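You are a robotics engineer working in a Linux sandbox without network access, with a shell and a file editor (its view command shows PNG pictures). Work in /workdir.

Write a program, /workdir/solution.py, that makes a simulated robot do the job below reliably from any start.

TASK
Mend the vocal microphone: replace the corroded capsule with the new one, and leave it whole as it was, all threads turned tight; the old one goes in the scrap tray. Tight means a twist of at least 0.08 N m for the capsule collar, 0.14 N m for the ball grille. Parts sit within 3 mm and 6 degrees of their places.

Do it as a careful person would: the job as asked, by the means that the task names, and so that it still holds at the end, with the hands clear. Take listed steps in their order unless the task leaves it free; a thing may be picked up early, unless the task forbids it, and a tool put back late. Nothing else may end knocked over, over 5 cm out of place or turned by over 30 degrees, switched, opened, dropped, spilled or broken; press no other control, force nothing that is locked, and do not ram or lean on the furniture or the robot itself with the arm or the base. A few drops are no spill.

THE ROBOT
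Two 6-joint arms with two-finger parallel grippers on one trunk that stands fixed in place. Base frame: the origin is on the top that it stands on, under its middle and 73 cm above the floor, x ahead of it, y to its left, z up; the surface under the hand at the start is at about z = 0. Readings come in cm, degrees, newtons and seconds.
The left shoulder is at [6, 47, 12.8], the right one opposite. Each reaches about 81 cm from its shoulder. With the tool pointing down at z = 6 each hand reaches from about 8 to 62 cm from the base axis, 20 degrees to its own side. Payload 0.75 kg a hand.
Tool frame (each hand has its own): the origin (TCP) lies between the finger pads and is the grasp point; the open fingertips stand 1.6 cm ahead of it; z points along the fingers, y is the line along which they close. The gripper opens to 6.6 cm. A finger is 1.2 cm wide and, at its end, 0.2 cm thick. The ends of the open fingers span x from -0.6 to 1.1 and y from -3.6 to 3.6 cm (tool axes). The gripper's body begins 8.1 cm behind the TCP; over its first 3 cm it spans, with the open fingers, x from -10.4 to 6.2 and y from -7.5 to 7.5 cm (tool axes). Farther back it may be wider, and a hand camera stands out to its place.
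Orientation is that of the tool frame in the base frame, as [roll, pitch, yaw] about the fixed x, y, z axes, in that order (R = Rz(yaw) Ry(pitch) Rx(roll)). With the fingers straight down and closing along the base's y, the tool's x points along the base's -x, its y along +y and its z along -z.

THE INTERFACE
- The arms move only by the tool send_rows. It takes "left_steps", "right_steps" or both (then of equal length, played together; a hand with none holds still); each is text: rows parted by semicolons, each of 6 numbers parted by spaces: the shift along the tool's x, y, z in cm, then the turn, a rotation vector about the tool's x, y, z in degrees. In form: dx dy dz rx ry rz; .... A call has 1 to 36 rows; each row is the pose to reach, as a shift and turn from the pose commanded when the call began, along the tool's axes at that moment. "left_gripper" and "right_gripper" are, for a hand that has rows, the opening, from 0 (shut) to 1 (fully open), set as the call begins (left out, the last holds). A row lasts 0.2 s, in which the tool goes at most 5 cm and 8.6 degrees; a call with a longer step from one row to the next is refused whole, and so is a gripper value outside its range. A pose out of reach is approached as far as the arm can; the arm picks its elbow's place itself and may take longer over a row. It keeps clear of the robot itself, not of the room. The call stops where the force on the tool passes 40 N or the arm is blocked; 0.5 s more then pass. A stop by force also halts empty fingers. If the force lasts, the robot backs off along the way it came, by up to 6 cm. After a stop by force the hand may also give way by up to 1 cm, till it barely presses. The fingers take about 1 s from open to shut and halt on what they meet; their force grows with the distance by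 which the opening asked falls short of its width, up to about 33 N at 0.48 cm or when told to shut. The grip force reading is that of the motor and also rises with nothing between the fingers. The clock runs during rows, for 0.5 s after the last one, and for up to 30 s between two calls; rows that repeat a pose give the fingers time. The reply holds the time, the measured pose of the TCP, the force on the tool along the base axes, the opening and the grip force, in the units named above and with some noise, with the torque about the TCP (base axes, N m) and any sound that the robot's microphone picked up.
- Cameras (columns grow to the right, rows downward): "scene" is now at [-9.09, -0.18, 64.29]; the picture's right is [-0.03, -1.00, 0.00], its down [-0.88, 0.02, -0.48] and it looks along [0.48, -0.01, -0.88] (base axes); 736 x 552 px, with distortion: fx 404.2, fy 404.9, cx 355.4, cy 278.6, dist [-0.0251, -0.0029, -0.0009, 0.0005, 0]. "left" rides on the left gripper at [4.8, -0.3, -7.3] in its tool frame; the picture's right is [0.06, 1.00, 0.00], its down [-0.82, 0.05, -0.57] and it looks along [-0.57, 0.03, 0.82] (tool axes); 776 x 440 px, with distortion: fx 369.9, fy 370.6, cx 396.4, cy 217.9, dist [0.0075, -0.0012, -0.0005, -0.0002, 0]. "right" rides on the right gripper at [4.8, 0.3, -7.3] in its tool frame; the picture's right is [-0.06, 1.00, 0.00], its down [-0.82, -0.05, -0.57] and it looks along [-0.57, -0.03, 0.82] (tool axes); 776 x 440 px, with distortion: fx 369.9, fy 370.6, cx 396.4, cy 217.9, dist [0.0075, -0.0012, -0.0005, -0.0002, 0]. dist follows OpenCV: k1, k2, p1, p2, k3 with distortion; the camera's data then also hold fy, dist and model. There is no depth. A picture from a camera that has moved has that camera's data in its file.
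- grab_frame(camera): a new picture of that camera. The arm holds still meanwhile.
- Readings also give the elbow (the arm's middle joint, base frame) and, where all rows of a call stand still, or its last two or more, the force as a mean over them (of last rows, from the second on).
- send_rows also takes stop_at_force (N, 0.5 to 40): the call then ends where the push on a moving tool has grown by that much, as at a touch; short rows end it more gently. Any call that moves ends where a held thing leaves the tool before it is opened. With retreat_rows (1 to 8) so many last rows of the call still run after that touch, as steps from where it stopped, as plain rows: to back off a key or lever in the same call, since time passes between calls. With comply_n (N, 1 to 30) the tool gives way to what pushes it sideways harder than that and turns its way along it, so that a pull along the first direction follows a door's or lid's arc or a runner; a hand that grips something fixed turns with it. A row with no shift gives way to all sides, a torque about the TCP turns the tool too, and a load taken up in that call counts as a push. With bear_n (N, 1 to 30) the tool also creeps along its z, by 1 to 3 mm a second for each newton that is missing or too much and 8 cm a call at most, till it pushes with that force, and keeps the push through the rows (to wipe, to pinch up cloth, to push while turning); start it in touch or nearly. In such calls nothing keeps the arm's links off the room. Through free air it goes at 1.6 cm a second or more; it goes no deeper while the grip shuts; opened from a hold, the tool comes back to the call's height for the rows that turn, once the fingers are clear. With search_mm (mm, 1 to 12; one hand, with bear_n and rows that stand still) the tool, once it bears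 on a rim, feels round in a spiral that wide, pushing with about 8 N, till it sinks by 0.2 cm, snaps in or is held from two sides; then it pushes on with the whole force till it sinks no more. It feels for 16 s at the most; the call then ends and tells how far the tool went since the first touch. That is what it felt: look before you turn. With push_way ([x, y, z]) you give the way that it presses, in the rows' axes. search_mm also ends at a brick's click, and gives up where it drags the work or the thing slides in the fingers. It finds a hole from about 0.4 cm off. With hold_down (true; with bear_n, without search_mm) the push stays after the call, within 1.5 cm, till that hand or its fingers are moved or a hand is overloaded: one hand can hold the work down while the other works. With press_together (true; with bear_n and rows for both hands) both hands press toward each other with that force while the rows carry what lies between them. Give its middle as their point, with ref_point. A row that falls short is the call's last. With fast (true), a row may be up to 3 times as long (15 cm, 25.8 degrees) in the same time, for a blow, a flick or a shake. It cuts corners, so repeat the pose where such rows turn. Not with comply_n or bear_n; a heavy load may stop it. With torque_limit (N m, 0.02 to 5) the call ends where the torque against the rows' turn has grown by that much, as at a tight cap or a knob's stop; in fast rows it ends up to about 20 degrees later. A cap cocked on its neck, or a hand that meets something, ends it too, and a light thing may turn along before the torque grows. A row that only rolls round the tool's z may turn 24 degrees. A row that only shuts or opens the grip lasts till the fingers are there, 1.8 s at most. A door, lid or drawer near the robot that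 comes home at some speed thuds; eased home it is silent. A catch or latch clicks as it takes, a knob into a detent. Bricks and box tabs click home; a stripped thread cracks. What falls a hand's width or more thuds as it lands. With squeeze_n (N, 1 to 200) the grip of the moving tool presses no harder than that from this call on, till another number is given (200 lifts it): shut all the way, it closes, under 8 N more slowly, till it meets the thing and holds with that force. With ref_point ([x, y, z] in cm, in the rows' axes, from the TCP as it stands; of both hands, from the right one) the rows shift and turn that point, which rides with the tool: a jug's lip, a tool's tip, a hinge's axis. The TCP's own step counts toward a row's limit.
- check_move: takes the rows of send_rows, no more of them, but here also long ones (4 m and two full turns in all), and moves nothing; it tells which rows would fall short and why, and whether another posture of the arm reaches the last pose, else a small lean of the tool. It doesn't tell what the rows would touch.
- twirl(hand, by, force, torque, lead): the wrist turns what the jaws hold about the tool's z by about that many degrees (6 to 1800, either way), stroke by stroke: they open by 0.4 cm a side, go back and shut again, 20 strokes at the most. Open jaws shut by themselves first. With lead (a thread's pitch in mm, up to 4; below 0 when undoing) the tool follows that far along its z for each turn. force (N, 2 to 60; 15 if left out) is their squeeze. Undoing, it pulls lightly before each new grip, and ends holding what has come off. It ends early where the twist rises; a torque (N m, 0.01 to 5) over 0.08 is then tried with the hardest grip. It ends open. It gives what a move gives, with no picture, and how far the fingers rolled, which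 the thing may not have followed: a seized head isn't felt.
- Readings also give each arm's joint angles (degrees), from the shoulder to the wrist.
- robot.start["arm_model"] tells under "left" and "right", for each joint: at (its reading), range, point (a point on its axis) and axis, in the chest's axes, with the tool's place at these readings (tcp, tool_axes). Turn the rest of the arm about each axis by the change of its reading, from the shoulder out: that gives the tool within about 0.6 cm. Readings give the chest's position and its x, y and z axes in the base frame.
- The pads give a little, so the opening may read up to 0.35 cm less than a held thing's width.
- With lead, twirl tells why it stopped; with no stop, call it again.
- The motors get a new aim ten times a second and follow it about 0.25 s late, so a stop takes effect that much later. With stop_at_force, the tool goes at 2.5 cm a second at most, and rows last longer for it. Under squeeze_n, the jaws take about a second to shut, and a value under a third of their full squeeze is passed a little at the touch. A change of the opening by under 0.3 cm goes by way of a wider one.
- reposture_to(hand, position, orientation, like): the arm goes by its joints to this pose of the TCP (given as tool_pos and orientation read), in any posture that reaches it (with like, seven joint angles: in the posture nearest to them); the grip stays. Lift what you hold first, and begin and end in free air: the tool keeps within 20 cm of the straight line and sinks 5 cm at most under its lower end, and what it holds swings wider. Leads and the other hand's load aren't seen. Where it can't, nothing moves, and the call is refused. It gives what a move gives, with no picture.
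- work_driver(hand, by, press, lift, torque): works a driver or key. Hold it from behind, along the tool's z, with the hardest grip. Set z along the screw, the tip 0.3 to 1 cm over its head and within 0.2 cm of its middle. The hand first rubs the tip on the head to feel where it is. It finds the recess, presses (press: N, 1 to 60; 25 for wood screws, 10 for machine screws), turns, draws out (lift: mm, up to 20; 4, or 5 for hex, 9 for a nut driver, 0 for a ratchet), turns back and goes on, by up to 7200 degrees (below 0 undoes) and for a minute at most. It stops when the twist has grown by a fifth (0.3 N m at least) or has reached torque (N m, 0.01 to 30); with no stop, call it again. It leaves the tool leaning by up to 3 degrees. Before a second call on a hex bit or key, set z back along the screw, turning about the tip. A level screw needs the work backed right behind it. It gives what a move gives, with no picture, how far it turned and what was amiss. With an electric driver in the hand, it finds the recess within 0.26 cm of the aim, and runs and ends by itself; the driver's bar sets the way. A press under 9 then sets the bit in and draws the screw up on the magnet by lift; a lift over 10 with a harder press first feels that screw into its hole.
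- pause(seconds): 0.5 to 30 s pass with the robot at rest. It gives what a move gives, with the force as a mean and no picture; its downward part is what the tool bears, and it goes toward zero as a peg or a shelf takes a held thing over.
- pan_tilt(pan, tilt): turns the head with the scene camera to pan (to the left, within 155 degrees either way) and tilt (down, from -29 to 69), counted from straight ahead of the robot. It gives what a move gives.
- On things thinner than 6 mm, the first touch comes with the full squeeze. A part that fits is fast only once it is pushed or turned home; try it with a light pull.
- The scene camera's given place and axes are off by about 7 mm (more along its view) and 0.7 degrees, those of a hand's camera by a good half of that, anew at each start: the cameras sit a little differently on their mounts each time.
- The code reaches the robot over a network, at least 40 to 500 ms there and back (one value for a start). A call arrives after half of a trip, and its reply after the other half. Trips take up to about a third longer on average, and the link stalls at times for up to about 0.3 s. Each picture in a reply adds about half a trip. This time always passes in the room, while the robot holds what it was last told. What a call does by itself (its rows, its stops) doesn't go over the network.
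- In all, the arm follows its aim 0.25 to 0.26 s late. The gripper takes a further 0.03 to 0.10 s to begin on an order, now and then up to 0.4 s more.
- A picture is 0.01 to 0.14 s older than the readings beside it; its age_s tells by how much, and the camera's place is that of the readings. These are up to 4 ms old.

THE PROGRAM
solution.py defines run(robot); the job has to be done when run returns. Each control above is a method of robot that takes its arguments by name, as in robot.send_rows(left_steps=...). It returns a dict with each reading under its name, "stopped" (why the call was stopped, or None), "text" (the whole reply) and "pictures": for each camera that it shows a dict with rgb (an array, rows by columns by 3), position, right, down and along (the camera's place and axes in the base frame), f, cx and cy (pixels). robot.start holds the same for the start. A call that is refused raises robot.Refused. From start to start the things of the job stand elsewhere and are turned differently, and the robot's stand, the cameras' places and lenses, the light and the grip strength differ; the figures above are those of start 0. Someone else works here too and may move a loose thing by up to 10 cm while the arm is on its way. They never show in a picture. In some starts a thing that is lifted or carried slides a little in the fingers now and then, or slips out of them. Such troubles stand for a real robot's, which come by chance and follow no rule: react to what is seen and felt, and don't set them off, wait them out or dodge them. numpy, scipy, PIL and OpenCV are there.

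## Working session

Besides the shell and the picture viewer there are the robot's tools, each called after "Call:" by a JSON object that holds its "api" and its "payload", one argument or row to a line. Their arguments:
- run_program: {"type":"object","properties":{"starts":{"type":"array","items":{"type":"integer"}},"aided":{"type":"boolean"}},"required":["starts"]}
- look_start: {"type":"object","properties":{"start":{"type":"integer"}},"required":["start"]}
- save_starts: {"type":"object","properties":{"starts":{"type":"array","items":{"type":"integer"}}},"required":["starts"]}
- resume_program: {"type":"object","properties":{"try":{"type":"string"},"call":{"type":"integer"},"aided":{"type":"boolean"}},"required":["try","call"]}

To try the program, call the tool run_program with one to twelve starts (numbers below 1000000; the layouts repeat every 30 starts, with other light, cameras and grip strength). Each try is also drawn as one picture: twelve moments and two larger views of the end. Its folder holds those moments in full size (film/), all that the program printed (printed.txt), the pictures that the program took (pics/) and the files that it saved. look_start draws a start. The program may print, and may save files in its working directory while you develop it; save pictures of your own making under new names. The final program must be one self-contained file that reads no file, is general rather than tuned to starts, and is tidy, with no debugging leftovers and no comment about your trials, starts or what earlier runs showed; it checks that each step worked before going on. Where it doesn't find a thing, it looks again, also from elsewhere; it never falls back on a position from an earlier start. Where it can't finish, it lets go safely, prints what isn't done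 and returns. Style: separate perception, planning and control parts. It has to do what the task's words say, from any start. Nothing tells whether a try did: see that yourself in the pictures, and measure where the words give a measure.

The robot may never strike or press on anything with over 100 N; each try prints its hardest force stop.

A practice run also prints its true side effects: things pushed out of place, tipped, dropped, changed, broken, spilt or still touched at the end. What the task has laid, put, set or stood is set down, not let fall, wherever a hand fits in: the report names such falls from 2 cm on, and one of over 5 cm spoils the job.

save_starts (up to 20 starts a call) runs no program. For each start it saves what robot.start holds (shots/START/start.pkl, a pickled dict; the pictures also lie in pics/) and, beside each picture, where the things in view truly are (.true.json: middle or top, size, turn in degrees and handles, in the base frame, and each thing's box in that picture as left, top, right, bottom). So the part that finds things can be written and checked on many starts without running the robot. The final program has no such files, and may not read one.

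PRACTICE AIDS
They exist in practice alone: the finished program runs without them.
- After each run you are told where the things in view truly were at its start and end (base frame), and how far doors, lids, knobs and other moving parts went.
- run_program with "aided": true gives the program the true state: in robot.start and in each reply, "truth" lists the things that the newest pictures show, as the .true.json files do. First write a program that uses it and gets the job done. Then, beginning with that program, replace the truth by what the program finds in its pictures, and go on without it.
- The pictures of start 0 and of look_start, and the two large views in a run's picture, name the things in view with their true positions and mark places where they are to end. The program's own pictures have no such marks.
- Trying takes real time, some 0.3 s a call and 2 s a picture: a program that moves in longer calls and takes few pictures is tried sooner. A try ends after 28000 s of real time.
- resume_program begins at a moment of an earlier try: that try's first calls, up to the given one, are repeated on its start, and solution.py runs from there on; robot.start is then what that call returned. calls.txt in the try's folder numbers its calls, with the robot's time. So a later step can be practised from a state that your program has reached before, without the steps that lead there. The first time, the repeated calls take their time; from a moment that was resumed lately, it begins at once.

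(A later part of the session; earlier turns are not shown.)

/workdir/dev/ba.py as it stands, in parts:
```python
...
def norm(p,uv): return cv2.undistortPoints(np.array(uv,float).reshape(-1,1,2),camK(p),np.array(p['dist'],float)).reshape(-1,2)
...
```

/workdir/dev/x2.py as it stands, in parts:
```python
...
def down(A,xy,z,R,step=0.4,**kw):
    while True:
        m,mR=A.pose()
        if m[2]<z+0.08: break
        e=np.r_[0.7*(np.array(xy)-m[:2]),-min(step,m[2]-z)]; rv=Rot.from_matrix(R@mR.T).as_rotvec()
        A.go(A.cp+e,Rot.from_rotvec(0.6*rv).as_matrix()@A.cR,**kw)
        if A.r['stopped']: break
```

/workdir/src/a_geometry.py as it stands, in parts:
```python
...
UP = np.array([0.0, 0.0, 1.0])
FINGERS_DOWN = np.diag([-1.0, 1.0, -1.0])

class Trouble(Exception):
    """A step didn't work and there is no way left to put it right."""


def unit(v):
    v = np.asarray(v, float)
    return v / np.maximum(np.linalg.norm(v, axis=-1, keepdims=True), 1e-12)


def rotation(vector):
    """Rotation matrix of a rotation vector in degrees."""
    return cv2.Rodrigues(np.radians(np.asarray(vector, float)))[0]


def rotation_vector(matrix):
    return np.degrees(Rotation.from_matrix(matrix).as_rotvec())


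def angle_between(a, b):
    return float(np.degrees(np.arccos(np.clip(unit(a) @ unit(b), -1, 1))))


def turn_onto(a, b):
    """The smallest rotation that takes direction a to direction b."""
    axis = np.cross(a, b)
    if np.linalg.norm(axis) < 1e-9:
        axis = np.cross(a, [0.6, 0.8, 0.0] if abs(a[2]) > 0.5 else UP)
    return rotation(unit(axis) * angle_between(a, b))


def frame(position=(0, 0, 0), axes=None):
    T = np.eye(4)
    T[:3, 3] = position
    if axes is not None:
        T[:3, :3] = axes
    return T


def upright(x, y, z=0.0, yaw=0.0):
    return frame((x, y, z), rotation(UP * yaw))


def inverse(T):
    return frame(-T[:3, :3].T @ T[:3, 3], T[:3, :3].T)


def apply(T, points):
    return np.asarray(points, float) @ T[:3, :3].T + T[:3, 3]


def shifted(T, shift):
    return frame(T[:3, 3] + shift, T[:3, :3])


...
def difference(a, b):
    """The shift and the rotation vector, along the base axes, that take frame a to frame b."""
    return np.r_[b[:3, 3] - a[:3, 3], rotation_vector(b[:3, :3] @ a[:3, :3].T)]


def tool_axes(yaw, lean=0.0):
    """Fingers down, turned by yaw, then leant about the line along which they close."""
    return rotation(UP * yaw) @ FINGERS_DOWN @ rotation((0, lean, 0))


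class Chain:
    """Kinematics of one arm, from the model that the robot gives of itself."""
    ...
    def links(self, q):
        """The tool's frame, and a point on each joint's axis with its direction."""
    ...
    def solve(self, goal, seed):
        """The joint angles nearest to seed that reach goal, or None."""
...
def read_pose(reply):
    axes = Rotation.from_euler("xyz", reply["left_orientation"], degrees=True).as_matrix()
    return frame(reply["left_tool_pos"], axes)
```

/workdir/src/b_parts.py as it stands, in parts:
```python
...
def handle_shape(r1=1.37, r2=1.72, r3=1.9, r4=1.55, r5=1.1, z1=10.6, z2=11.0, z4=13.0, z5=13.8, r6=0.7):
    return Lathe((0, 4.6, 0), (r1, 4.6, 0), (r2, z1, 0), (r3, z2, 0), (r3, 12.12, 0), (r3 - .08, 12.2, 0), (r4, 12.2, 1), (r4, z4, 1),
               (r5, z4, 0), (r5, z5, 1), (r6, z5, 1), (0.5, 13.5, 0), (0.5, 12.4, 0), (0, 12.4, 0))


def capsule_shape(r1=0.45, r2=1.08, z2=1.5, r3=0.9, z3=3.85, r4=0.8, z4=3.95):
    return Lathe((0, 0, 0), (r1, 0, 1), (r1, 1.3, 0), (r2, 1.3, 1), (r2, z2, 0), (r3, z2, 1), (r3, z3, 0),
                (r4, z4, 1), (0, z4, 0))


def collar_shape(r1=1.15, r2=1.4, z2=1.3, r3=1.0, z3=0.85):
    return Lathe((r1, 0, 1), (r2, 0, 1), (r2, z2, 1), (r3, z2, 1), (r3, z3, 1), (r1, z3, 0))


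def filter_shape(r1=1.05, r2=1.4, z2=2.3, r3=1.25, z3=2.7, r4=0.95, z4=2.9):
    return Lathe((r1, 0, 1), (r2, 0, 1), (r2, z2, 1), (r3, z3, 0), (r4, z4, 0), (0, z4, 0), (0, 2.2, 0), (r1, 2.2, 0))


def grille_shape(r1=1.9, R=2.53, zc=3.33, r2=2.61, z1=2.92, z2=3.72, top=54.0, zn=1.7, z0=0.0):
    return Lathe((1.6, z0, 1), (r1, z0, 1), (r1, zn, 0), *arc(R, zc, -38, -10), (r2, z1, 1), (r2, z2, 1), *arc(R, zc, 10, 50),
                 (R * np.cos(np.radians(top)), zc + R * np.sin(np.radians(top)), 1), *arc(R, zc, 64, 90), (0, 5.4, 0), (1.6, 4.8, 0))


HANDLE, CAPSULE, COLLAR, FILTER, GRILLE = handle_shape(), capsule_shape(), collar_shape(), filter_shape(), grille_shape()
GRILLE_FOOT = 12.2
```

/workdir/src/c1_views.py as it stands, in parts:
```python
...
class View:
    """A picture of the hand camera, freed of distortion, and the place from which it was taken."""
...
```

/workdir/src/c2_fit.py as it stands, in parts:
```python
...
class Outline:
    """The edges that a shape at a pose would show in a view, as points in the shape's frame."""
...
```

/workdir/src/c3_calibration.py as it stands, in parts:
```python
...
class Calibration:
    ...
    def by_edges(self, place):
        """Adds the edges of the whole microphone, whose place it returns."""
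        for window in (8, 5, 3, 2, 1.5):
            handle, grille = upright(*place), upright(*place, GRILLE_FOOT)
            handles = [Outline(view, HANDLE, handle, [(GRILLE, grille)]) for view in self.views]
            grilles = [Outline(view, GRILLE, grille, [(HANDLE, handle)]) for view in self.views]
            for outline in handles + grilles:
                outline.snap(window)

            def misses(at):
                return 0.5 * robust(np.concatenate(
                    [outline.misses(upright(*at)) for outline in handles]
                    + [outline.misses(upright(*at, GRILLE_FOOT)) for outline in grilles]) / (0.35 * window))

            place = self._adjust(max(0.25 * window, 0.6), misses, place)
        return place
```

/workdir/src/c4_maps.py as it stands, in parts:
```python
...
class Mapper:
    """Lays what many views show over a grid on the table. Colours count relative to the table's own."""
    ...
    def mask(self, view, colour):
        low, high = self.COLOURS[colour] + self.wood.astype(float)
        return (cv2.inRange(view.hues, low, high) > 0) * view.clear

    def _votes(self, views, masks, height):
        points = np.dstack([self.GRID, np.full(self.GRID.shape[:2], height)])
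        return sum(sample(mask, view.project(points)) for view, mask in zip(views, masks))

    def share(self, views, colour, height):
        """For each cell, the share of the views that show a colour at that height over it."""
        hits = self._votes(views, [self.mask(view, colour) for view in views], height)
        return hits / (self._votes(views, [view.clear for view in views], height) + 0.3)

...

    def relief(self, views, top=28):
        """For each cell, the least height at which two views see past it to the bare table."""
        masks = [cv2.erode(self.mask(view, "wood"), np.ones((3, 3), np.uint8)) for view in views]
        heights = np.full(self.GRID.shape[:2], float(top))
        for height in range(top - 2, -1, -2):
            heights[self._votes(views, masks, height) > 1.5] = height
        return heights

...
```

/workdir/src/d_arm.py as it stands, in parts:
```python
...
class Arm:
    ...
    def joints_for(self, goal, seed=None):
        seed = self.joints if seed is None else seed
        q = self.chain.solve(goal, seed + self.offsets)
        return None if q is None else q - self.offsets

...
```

View /workdir/dev/v.png

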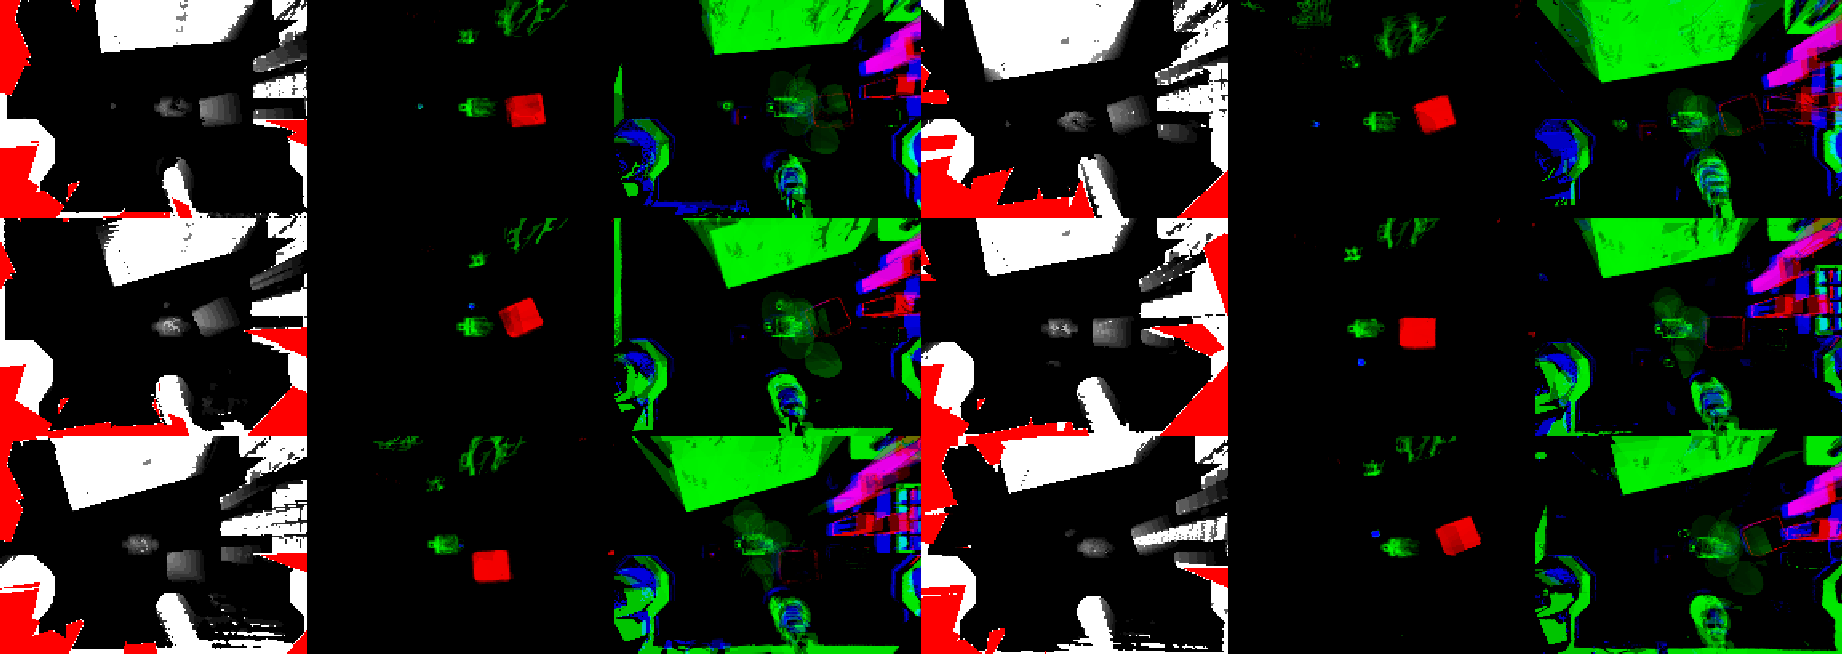

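```bash
cd /workdir && cat > dev/head.py <<'EOF'
import pickle
from dataclasses import dataclass
from functools import cached_property
from itertools import product

import cv2
import numpy as np
from scipy import ndimage
from scipy.optimize import least_squares
from scipy.spatial.transform import Rotation


EOF
python3 - <<'EOF'
s=open('/workdir/src/a_geometry.py').read()
s=s.replace('''class Trouble(Exception):
    """A step didn't work and there is no way left to put it right."""
''','''class Setback(Exception):
    """A step didn't work; it may be tried again."""
''')
s=s.replace('''def tool_axes(''','''def bearing(way):
    return float(np.degrees(np.arctan2(way[1], way[0])))


def wrapped(angle):
    return (angle + 180) % 360 - 180


def tilt_of(pose):
    return angle_between(pose[:3, 2], UP)


def tool_axes(''')
i=s.index('def turn_onto'); j=s.index('def frame(')
s=s[:i]+s[j:]
open('/workdir/src/a_geometry.py','w').write(s)

s=open('/workdir/src/b_parts.py').read()
i=s.index('HANDLE, CAPSULE, COLLAR')
s=s[:i]+'''@dataclass(frozen=True, eq=False)
class Part:
    name: str
    shape: Lathe
    colour: str
    home: float  # the height of its foot on the whole microphone
    entry: float  # the height of its foot where it begins to slide on
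    waist: float  # how far above its foot the pads hold it
    depth: float  # how far beyond the TCP that point then lies
    width: float  # its diameter there
    squeeze: float  # N
    lying: float  # its tilt when it lies on its side
    slant: float  # how far the fingers may lean from its axis when they fit it
    twist: float = 0.0  # N m, at which its thread has met the shoulder

    @property
    def seat(self):
        """The height of its foot when it has slid on and isn't yet screwed down."""
        return self.home + (THREAD_TURNS * THREAD_PITCH if self.twist else 0)

    def resting(self, place, floor, heading, tilt):
        """Its pose with its waist over a place and its lowest point on a floor."""
        radii, heights = self.shape.corners.T
        lowest = ((heights - self.waist) * np.cos(np.radians(tilt)) - radii * abs(np.sin(np.radians(tilt)))).min()
        return upright(*place[:2], floor - lowest, heading) @ frame(axes=rotation((0, tilt, 0))) @ frame(-UP * self.waist)

    def waist_at(self, pose):
        return apply(pose, UP * self.waist)


THREAD_TURNS, THREAD_PITCH = 3, 0.1
HANDLE = handle_shape()
OLD = Part("corroded capsule", capsule_shape(), "brown", 12.5, 13.8, 2.7, 0.6, 1.8, 25, 94, 100)
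NEW = Part("new capsule", OLD.shape, "blue", 12.5, 13.8, 2.7, 0.6, 1.8, 25, 94, 100)
COLLAR = Part("capsule collar", collar_shape(), "grey", 13.15, 16.45, 0.75, 1.05, 2.8, 200, 90, 25, 0.3)
FILTER = Part("pop filter", filter_shape(), "yellow", 14.45, 16.45, 1.2, 0.6, 2.8, 14, 90, 55)
GRILLE = Part("ball grille", grille_shape(), "grey", 12.2, 17.35, 3.33, 0.05, 5.0, 200, 77, 55, 0.42)
MENDED = (NEW, COLLAR, FILTER, GRILLE)

# Radius and top of the cylinders that enclose the holder, the bare handle and the capsule stand.
HOLDER = ((5.9, 1.0), (3.2, 4.6), (1.9, 12.2), (1.55, 13.0), (1.1, 13.8))
STAND = (3.2, 2.6)
TRAY_FLOOR, TRAY_RIM = 0.4, 2.8

# The hand, in the tool's frame. A finger's sections: z, least x, most x, thickness.
FULL_OPENING, PAD_MIDDLE = 6.6, 0.4
FINGER = ((1.6, -0.15, 0.95, 0.25), (-4.3, -1.2, 2.7, 2.2), (-8.0, -2.9, 2.9, 2.2))
HAND_BOXES = (((-2.0, -7.5, -10.4), (2.0, 7.5, -8.1)), ((2.0, -1.2, -9.8), (6.2, 1.2, -7.0)),
              ((-11.6, -2.7, -14.6), (-3.8, 2.7, -10.5)), ((-3.8, -3.0, -22.5), (3.0, 3.0, -10.4)))
'''
open('/workdir/src/b_parts.py','w').write(s)
s=open('/workdir/src/c3_calibration.py').read()
s=s.replace("GRILLE_FOOT","GRILLE.home").replace("[(GRILLE, grille)]","[(GRILLE.shape, grille)]").replace("Outline(view, GRILLE, grille","Outline(view, GRILLE.shape, grille")
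open('/workdir/src/c3_calibration.py','w').write(s)

s=open('/workdir/src/c4_maps.py').read()
i=s.index('    def relief(')
s=s[:i]+'''    def relief(self, views):
        """For each cell, the least height at which two views see past it to the bare table."""
        masks = [cv2.erode(self.mask(view, "wood"), np.ones((3, 3), np.uint8)) for view in views]
        heights = np.full(self.GRID.shape[:2], 28.0)
        for height in range(26, -1, -2):
            heights[self._votes(views, masks, height) > 1.5] = height
        # Things hide the table behind them too, so they count as rising with the distance from their edge.
        inward = ndimage.distance_transform_edt(heights > 0) * self.CELL
        return ndimage.grey_opening(np.minimum(heights, 7 + 1.5 * inward), 3)

    def tray(self, views):
        """The four corners of the scrap tray, or None if the views don't show all of it."""
        red = np.minimum(self.share(views, "red", 0.2), self.share(views, "red", TRAY_RIM)) > 0.4
        labels, count = ndimage.label(ndimage.binary_closing(red, iterations=2))
        if not count:
            return None
        cells = self.GRID[labels == 1 + np.bincount(labels.ravel())[1:].argmax()]
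        box = cv2.minAreaRect(cells.astype(np.float32))
        return cv2.boxPoints(box).astype(float) if 7 < min(box[1]) and max(box[1]) < 12 else None

    @classmethod
    def near(cls, place, radius):
        return np.linalg.norm(cls.GRID - place[:2], axis=-1) < radius
'''
open('/workdir/src/c4_maps.py','w').write(s)
EOF
rm src/d_arm.py
cat > src/d1_bench.py <<'EOF'
# ======================================================================
# Planning: what is where
# ======================================================================

class Bench:
    """What the robot knows of the things on the table."""

    POLE = (0.0, 0.0, 3.0, 70.0)

    def __init__(self):
        self.mic = self.tray = self.stand = self.relief = self.field = None
        self.stack = [OLD, COLLAR, FILTER, GRILLE]
        self.places = {}  # roughly where each loose part is
        self.poses = {}  # exactly, where that is known

    def on_mic(self, height, heading=0.0):
        return upright(*self.mic, height, heading)

    def put(self, part, pose):
        self.places[part], self.poses[part] = part.waist_at(pose)[:2], pose

    def lose(self, part, place):
        self.take(part)
        self.places[part] = np.array(place[:2])

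    def take(self, part):
        self.stack = [other for other in self.stack if other is not part]
        self.places.pop(part, None)
        self.poses.pop(part, None)

    def set_relief(self, heights):
        self.relief = heights
        self.field = ndimage.distance_transform_edt(heights[::2, ::2, None] <= np.arange(40)) * 2 * Mapper.CELL - 0.5

    def posts(self, without=None):
        """Upright cylinders (x, y, radius, top) that enclose the things that are known."""
        posts = [self.POLE] + [(*self.mic, *ring) for ring in HOLDER]
        posts += [(*self.mic, part.shape.radius, part.home + part.shape.height) for part in self.stack if part is not without]
        for part, place in self.places.items():
            if part is without:
                continue
            if part in self.poses and tilt_of(self.poses[part]) < 20:
                posts.append((*place, part.shape.radius, self.poses[part][2, 3] + part.shape.height))
            else:
                posts.append((*place, 0.7 * max(part.shape.height, 2 * part.shape.radius), part.shape.height + 1.5))
        if self.stand is not None:
            posts.append((*self.stand, *STAND))
        if self.tray is not None:
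            rim = np.linspace(self.tray, np.roll(self.tray, 1, axis=0), 8, endpoint=False).reshape(-1, 2)
            posts += [(*point, 0.5, TRAY_RIM) for point in rim]
        return np.array(posts)

    def distances(self, points, posts):
        """How far each point is from the table and from all that stands on it."""
        aside = np.linalg.norm(points[:, None, :2] - posts[:, :2], axis=-1) - posts[:, 2]
        above = points[:, 2:] - posts[:, 3]
        apart = np.where((aside > 0) & (above > 0), np.hypot(aside, above), np.maximum(aside, above))
        nearest = np.minimum(apart.min(1), points[:, 2])
        if self.field is None:
            return nearest
        cells = (points - [*Mapper.GRID[0, 0], 0]) / (2 * Mapper.CELL)
        return np.minimum(nearest, ndimage.map_coordinates(self.field, cells.T, order=1, mode="nearest"))

    def free_places(self, without):
        """Places on the bare table, the roomiest and handiest first."""
        cells = Mapper.GRID[::2, ::2].reshape(-1, 2)
        posts = self.posts(without)
        room = (np.linalg.norm(cells[:, None] - posts[:, :2], axis=-1) - posts[:, 2]).min(1)
        room = np.minimum(room, self.field[..., 0].ravel() - 1)
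        if self.tray is not None:
            room[np.linalg.norm(cells - self.tray.mean(0), axis=1) < 7] = 0
        away = np.linalg.norm(cells - self.mic, axis=1)
        merit = np.minimum(room, 6.5) - 0.1 * np.abs(away - 13) - 0.15 * np.maximum(self.mic[1] - cells[:, 1], 0)
        places = []
        for i in np.argsort(-merit)[:600]:
            if room[i] > 3 and all(np.linalg.norm(cells[i] - other) > 3 for other in places):
                places.append(cells[i])
        return places


@dataclass
class Load:
    """A part in the fingers, and its pose in the tool's frame."""
    part: Part
    hold: np.ndarray

    @property
    def slant(self):
        return angle_between(self.hold[:3, 2], -UP)

    @property
    def points(self):
        ring = np.array([(1, 0), (0, 1), (-1, 0), (0, -1)])
        return apply(self.hold, [(*(way * r), z) for r, z in self.part.shape.corners[::2] for way in ring])
EOF
cat > src/d2_planner.py <<'EOF'
# ======================================================================
# Planning: grasps, views and ways
# ======================================================================

def box_points(low, high):
    """Points over the faces of a box, about 2 cm apart."""
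    points = np.array(list(product(*(np.linspace(a, b, int(np.ceil((b - a) / 2.2)) + 1) for a, b in zip(low, high)))))
    return points[((points == low) | (points == high)).any(1)]


def finger_points(opening):
    sections = np.concatenate([np.linspace(a, b, 6, endpoint=False) for a, b in zip(FINGER, FINGER[1:])])
    return np.array([(x, side * (opening / 2 + y), z) for z, back, front, thick in sections
                     for x in (back, front) for y in (0, thick) for side in (-1, 1)])


def opening_for(part):
    return min(part.width + 1.8, FULL_OPENING)


class Planner:
    """Chooses poses that the arm reaches with the hand clear of everything, and ways between them."""

    BODY = np.concatenate([box_points(*box) for box in HAND_BOXES])
    HEADINGS = range(-180, 180, 15)
    STANDOFF = 6.0
    STROKE = 180.0

    def __init__(self, rig, bench):
        self.rig, self.bench = rig, bench

    def posture(self, pose, seed=None):
        """Joint angles, well within their ranges, that reach a pose; or None."""
        chain = self.rig.chain
        if seed is None:
            seed = np.array([-bearing(pose[:3, 3] - 15 * pose[:3, 2] - chain.points[0]), 10, 70, 0, 90, 0])
            seed[5] = bearing(self.rig.tool(seed)[:3, :3].T @ pose[:3, 0])
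        joints = self.rig.joints_for(pose, seed)
        if joints is None or (joints < chain.limits[:, 0] + 4).any() or (joints > chain.limits[:, 1] - 4).any():
            return None
        return joints if joints[4] > 12 and joints[2] < 160 else None

    def _gaps(self, joints, tips, posts):
        """The least distances that the fingers, and the rest of the hand and forearm, keep."""
        tool, axes, _ = self.rig.chain.links(joints + self.rig.offsets)
        forearm = self.bench.distances(np.linspace(axes[2], axes[4], 8), posts).min() - 4
        body = self.bench.distances(apply(tool, self.BODY), posts).min()
        return self.bench.distances(apply(tool, tips), posts).min(), min(body, forearm)

    def _room(self, poses, tips, posts):
        """1 if a series of poses has all the room that is wished for, 0 where it touches, less if out of reach."""
        room, joints = 1.0, None
        for pose in poses:
            joints = self.posture(pose, joints)
            if joints is None:
                return -np.inf
            fingers, body = self._gaps(joints, tips, posts)
            room = min(room, fingers / 0.25, body / 2.0)
        return room

    def _choose(self, options, opening, without=None):
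        """Of options (cost, poses, result), the result that is cheapest once lack of room is charged."""
        tips, posts = finger_points(opening), self.bench.posts(without)
        best, least = None, np.inf
        for cost, poses, result in sorted(options, key=lambda option: option[0]):
            if cost >= least:
                break
            room = self._room(poses, tips, posts)
            if room > 0.1 and cost + 60 * (1 - room) < least:
                best, least = result, cost + 60 * (1 - room)
        return best

    def _turning(self, pose):
        """A small charge for poses that turn the wrist far from the middle of its range."""
        middle = bearing(pose[:3, 3] - self.rig.chain.points[0])
        return 0.04 * abs(wrapped(bearing(pose[:3, 1]) - 90 - middle))

    @staticmethod
    def grip_on(part, pose, axes, depth):
        """The tool's pose with the part's waist between the pads, and the load that this gives."""
        tool = frame(part.waist_at(pose) - axes @ (PAD_MIDDLE, 0, depth), axes)
        way = axes.T @ pose[:3, 2]
        turned = rotation((0, np.degrees(np.arctan2(-way[0], -way[2])), 0)) @ FINGERS_DOWN
        return tool, Load(part, frame((PAD_MIDDLE, 0, depth), turned) @ frame(-UP * part.waist))

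    def grasp(self, part, pose):
        """The tool's axes and the depth for the grasp that lies most nearly along the part's axis."""
        lying = abs(pose[2, 2]) < 0.8
        headings = bearing(pose[:3, 2]) + np.array([0, 180]) if lying else self.HEADINGS
        options = []
        for heading, lean, depth in product(headings, range(-48, 49, 6), {part.depth, max(part.depth, 1.0), 1.2}):
            axes = tool_axes(heading, lean)
            tool, load = self.grip_on(part, pose, axes, depth)
            poses = [tool, tool @ frame(-UP * self.STANDOFF), shifted(tool, UP * 4)]
            options.append((load.slant + 25 * (depth - part.depth) + self._turning(tool), poses, (axes, depth)))
        return self._choose(options, opening_for(part), part)

    def fitting(self, load):
        """The heading at which the load can be lowered onto the microphone."""
        options = []
        for heading in self.HEADINGS:
            poses = [self.bench.on_mic(height, heading) @ inverse(load.hold) for height in (load.part.seat, load.part.entry + 2)]
            options.append((self._turning(poses[0]), poses, heading))
        return self._choose(options, opening_for(load.part))

    def laying(self, load, place, floor, tilts):
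        """The load's pose for setting it down; tilts maps those at which it may rest to their costs."""
        options = []
        for heading, tilt in product(self.HEADINGS, tilts):
            pose = load.part.resting(place, floor, heading, tilt)
            tool = pose @ inverse(load.hold)
            lean = angle_between(tool[:3, 2], -UP)
            facing = abs(pose[:2, 2] @ unit(self.rig.chain.points[0, :2] - place) - abs(np.sin(np.radians(tilt))))
            if lean < 60:
                poses = [tool, shifted(tool, UP * 5)]
                options.append((tilts[tilt] + 0.3 * lean + 10 * facing + self._turning(tool), poses, pose))
        return self._choose(options, opening_for(load.part))

    def parking(self, load):
        """The pose, on a free place and as upright as can be, at which to set the load down."""
        places = self.bench.free_places(load.part)
        for tilts in ({0: 0}, {load.part.lying: 0, -load.part.lying: 0}, {180: 0}):
            for place in places:
                pose = self.laying(load, place, 0.0, tilts)
                if pose is not None:
                    return pose
        return None

    def screwing(self, part, foot, heading):
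        """The tool's pose for rolling a part on the microphone. The pads reach only just past the axis of the roll."""
        return self.bench.on_mic(foot + part.waist + part.depth, heading) @ frame(axes=FINGERS_DOWN) @ frame((-0.1, 0, 0))

    def stroke(self, part):
        """The heading at which a tightening stroke begins."""
        options = [(self._turning(self.screwing(part, part.home, heading - self.STROKE / 2)),
                    [self.screwing(part, part.home, heading - turn) for turn in np.linspace(0, self.STROKE, 10)], heading)
                   for heading in self.HEADINGS]
        return self._choose(options, opening_for(part), part)

    def viewpoint(self, point, distance, earlier=(), without=None):
        """A pose from which the camera sees a point, from another side than the earlier poses do."""
        posts, options = self.bench.posts(without), []
        sight = self.rig.mount[:3, :3] @ unit((0, -0.12, 1))
        for heading, lean in product(self.HEADINGS, (0, 12, -12, 24)):
            axes = tool_axes(heading, lean)
            line = point - np.outer(np.arange(4.0, distance), axes @ sight)
            tool = frame(point - axes @ (distance * sight + self.rig.mount[:3, 3]), axes)
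            alike = sum(np.exp(-(angle_between(axes @ sight, other[:3, :3] @ sight) / 25) ** 2) for other in earlier)
            hidden = max(0.0, 1.5 - self.bench.distances(line, posts).min())
            options.append((0.3 * abs(lean) + self._turning(tool) + 40 * alike + 25 * hidden, [tool, shifted(tool, -UP)], tool))
        return self._choose(options, FULL_OPENING)

    def way(self, start, pose, opening, load=None):
        """Joint angles to pass through, from start to a pose; None if there is no clear way."""
        goal = self.posture(pose)
        if goal is None:
            return None
        tips, posts = finger_points(opening), self.bench.posts()
        if load:
            tips = np.r_[tips, load.points]
        ends = [min(self._gaps(joints, tips, posts)) for joints in (start, goal)]
        best, most = None, -0.5
        for height, level in product((0, 8, 12, 16, 20, 23, 25, 27), (False, True)):
            way = [start, *self._climb(start, height, level), *self._climb(goal, height, level)[::-1], goal]
            spare = np.inf
            for a, b in zip(way, way[1:]):
                for joints in np.linspace(a, b, int(np.abs((b - a) * [2, 2, 2, 1, 1, 0.5]).max() / 4) + 2):
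                    wanted = min(2.0, *(gap + 0.15 * np.abs(joints - end).max() for gap, end in zip(ends, (start, goal))))
                    spare = min(spare, min(self._gaps(joints, tips, posts)) - wanted)
            if spare > -0.1:
                return way[1:]
            if spare > most:
                best, most = way[1:], spare
        return best

    def _climb(self, joints, height, level):
        """Postures that take the hand straight up to a height and, if asked, point it down there."""
        tool, steps = self.rig.tool(joints), []
        poses = [shifted(tool, UP * rise) for rise in np.arange(height - tool[2, 3], 0.5, -5)[::-1]]
        if level:
            poses.append(frame((*tool[:2, 3], max(height, tool[2, 3])), tool_axes(bearing(tool[:3, 1]) - 90)))
        for pose in poses:
            found = self.posture(pose, joints)
            if found is not None:
                steps.append(found)
        return steps
EOF
cat > src/e_arm.py <<'EOF'
# ======================================================================
# Control: the arm
# ======================================================================

class Arm:
    """Moves the left arm to true poses, in spite of its joints' offsets, softness and friction."""

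    # How far each joint trails its command because of friction, in degrees.
    BAND = np.array([0.11, 0.38, 0.32, 0.04, 0.15, 0.06])

    def __init__(self, robot, rig):
        self.robot, self.rig = robot, rig
        self._take(robot.start)
        self.aim, self.sag = self.joints.copy(), np.zeros(6)

    def _take(self, reply):
        self.reply = reply
        rough = np.array(reply["left_joint angles"], float)[Chain.JOINTS]
        fine = self.rig.chain.solve(read_pose(reply), rough)
        self.joints = rough if fine is None else fine

    @property
    def pose(self):
        return self.rig.tool(self.joints)

    @property
    def width(self):
        return float(self.reply["left_gripper_width"])

    @property
    def force(self):
        return np.array(self.reply["left_ft_force"], float)

    @property
    def twist(self):
        """The torque against a roll of the tool in the way that tightens."""
        return float(-np.array(self.reply["left_ft_torque"]) @ self.pose[:3, 2])

    def _send(self, aims, **options):
        """Sends joint aims as rows. Tells why the arm stopped, if it did."""
        forward = self.rig.chain.forward
        for first in range(0, len(aims), 36):
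            batch, origin = aims[first:first + 36], inverse(forward(self.aim))
            rows = [np.r_[step[:3, 3], rotation_vector(step[:3, :3])] for step in (origin @ forward(aim) for aim in batch)]
            text = "; ".join(" ".join(f"{value:.4f}" for value in row) for row in rows)
            self._take(self.robot.send_rows(left_steps=text, **options))
            stopped = self.reply["stopped"]
            if stopped:
                self.aim = self._aim_after(stopped, [self.aim, *batch])
                return stopped
            self.aim = np.array(batch[-1])
            if np.abs(self.aim - self.joints - self.sag).max() > 8:
                self.aim = self.joints.copy()
                return "the arm fell short"
        return None

    def _aim_after(self, stop, aims):
        """A stop leaves the command either on the rows' line or at the measured pose."""
        if "line" not in stop:
            return self.joints.copy()
        line = np.concatenate([np.linspace(a, b, 12) for a, b in zip(aims, aims[1:])])
        return line[np.abs(line - self.joints - self.sag).sum(1).argmin()]

    def _rows(self, start, end):
        """Joint aims that cut a move into rows which are short enough."""
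        count = 1
        while True:
            aims = np.linspace(start, end, count + 1)
            poses = [self.rig.chain.forward(aim) for aim in aims]
            moves = np.array([difference(a, b) for a, b in zip(poses, poses[1:])])
            excess = max(np.linalg.norm(moves[:, :3], axis=1).max() / 3, np.linalg.norm(moves[:, 3:], axis=1).max() / 8,
                         np.abs(aims[1] - aims[0]).max() / 8)
            if excess <= 1:
                return list(aims[1:])
            count = int(np.ceil(count * excess))

    def _move(self, way, rest=0):
        """Passes through joint angles, leading each joint by as much as it will trail."""
        aims, last = [self.aim], self.joints
        for joints in way:
            aims += self._rows(aims[-1], joints + self.sag + self.BAND * np.tanh((joints - last) / 0.08))
            last = joints
        stopped = self._send(aims[1:] + aims[-1:] * rest)
        if stopped:
            raise Setback(stopped)

    def _learn(self, before, joints):
        """Updates the joints' sag from where a move has left them."""
        lag, moved = self.aim - joints, np.clip((joints - before) / 0.15, -1, 1)
        held = np.clip(self.sag, lag - self.BAND, lag + self.BAND)
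        self.sag += 0.6 * (held + np.abs(moved) * (lag - self.BAND * np.sign(moved) - held) - self.sag)

    def _joints_for(self, pose):
        joints = self.rig.joints_for(pose, self.joints)
        if joints is None:
            raise Setback("a pose is out of reach")
        return joints

    def travel(self, way):
        before = way[-2] if len(way) > 1 else self.joints
        self._move(way, rest=2)
        self._learn(before, self.joints)

    def settle(self, pose, tolerance=0.08):
        """Corrects the tool's pose in free air till it is within a tolerance."""
        for _ in range(10):
            error = difference(self.pose, pose)
            if np.hypot(*error[:2]) < tolerance and abs(error[2]) < tolerance + 0.04 and np.abs(error[3:]).max() < 0.7:
                return
            before = self.joints
            self._move([self._joints_for(pose)])
            self._learn(before, self.joints)

    def creep(self, pose, step=0.5, give=0.35, force=12.0):
        """Goes straight to a pose in short steps. Gives up, and tells so, where something holds the
        tool back by more than give or with more than force."""
        shift = pose[:3, 3] - self.pose[:3, 3]
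        way, count = unit(shift), int(np.ceil(np.linalg.norm(shift) / step))
        idle = None
        for left in range(count - 1, -1, -1):
            goal, before = shifted(pose, -shift * left / count), self.joints
            self._move([self._joints_for(goal)])
            short = (goal[:3, 3] - self.pose[:3, 3]) @ way
            idle = -self.force @ way if idle is None else idle
            if short > give or -self.force @ way - idle > force:
                return False
            self._learn(before, self._joints_for(shifted(self.pose, way * max(short - 0.1, 0))))
        return True

    def relax(self):
        """Takes the push off the tool."""
        self._move([self.joints])

    def grip(self, opening, squeeze=200):
        stopped = self._send([self.aim] * 2, left_gripper=opening / FULL_OPENING, squeeze_n=squeeze)
        if stopped:
            raise Setback(stopped)

    def roll(self, angle, step=20.0, **options):
        """Rolls the tool about its z, the way that tightens if the angle is positive. Tells if it was stopped."""
        turns = np.linspace(0, angle, int(np.ceil(abs(angle) / step)) + 1)[1:]
        return self._send([self.aim + np.eye(6)[5] * turn for turn in turns], **options)

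    def wait(self, seconds):
        self._take(self.robot.pause(seconds=seconds))

    def look(self):
        return View(self.robot.grab_frame(camera="left")["pictures"]["left"], self.rig, self.joints, self.width)
EOF
python3 - <<'EOF'
import pickle,numpy as np
d=pickle.load(open('/workdir/runs/024_start0/log.pkl','rb'))
m=d['start']['arm_model']['left']; print(np.round(m['point'],1),np.round(m['axis'],2),m['at'])
for n,k,r,t in d['log'][:4]: print(n,[x for x in r.keys()][:30], r['text'][:300] if n=='grab_frame' else '')
EOF
```

```text
[[ 6.  47.  -4.8]
 [ 6.  47.   0. ]
 [ 6.  47.   0. ]
 [12.6 35.6 27.6]
 [21.9 19.6 35.3]
 [26.5 11.7 39.2]
 [26.4 11.8 28.7]] [[ 0.    0.   -1.  ]
 [ 0.87  0.5   0.  ]
 [ 0.    0.    0.  ]
 [ 0.87  0.5   0.  ]
 [-0.46  0.8  -0.39]
 [ 0.87  0.5   0.  ]
 [ 0.01 -0.01  1.  ]] [59.9, 14.28, 0.0, 53.03, 0.0, 113.58, 59.62]
send_rows ['stopped', 'text', 't', 'left_tool_pos', 'left_orientation', 'left_ft_force', 'left_ft_torque', 'left_gripper_width', 'left_gripper_force', 'left_joint angles', 'left_elbow', 'right_tool_pos', 'right_orientation', 'right_ft_force', 'right_ft_torque', 'right_gripper_width', 'right_gripper_force', 'right_joint angles', 'right_elbow', "left joints allow a turn about the tool's z of", 'chest position', 'chest axes', 'head pan, tilt', 'truth'] 
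grab_frame ['stopped', 'text', 'taken', 'truth', 'pictures'] taken
send_rows ['stopped', 'text', 't', 'left_tool_pos', 'left_orientation', 'left_ft_force', 'left_ft_torque', 'left_gripper_width', 'left_gripper_force', 'left_joint angles', 'left_elbow', 'right_tool_pos', 'right_orientation', 'right_ft_force', 'right_ft_torque', 'right_gripper_width', 'right_gripper_force', 'right_joint angles', 'right_elbow', "left joints allow a turn about the tool's z of", 'chest position', 'chest axes', 'head pan, tilt', 'truth'] 
grab_frame ['stopped', 'text', 'taken', 'truth', 'pictures'] taken
```

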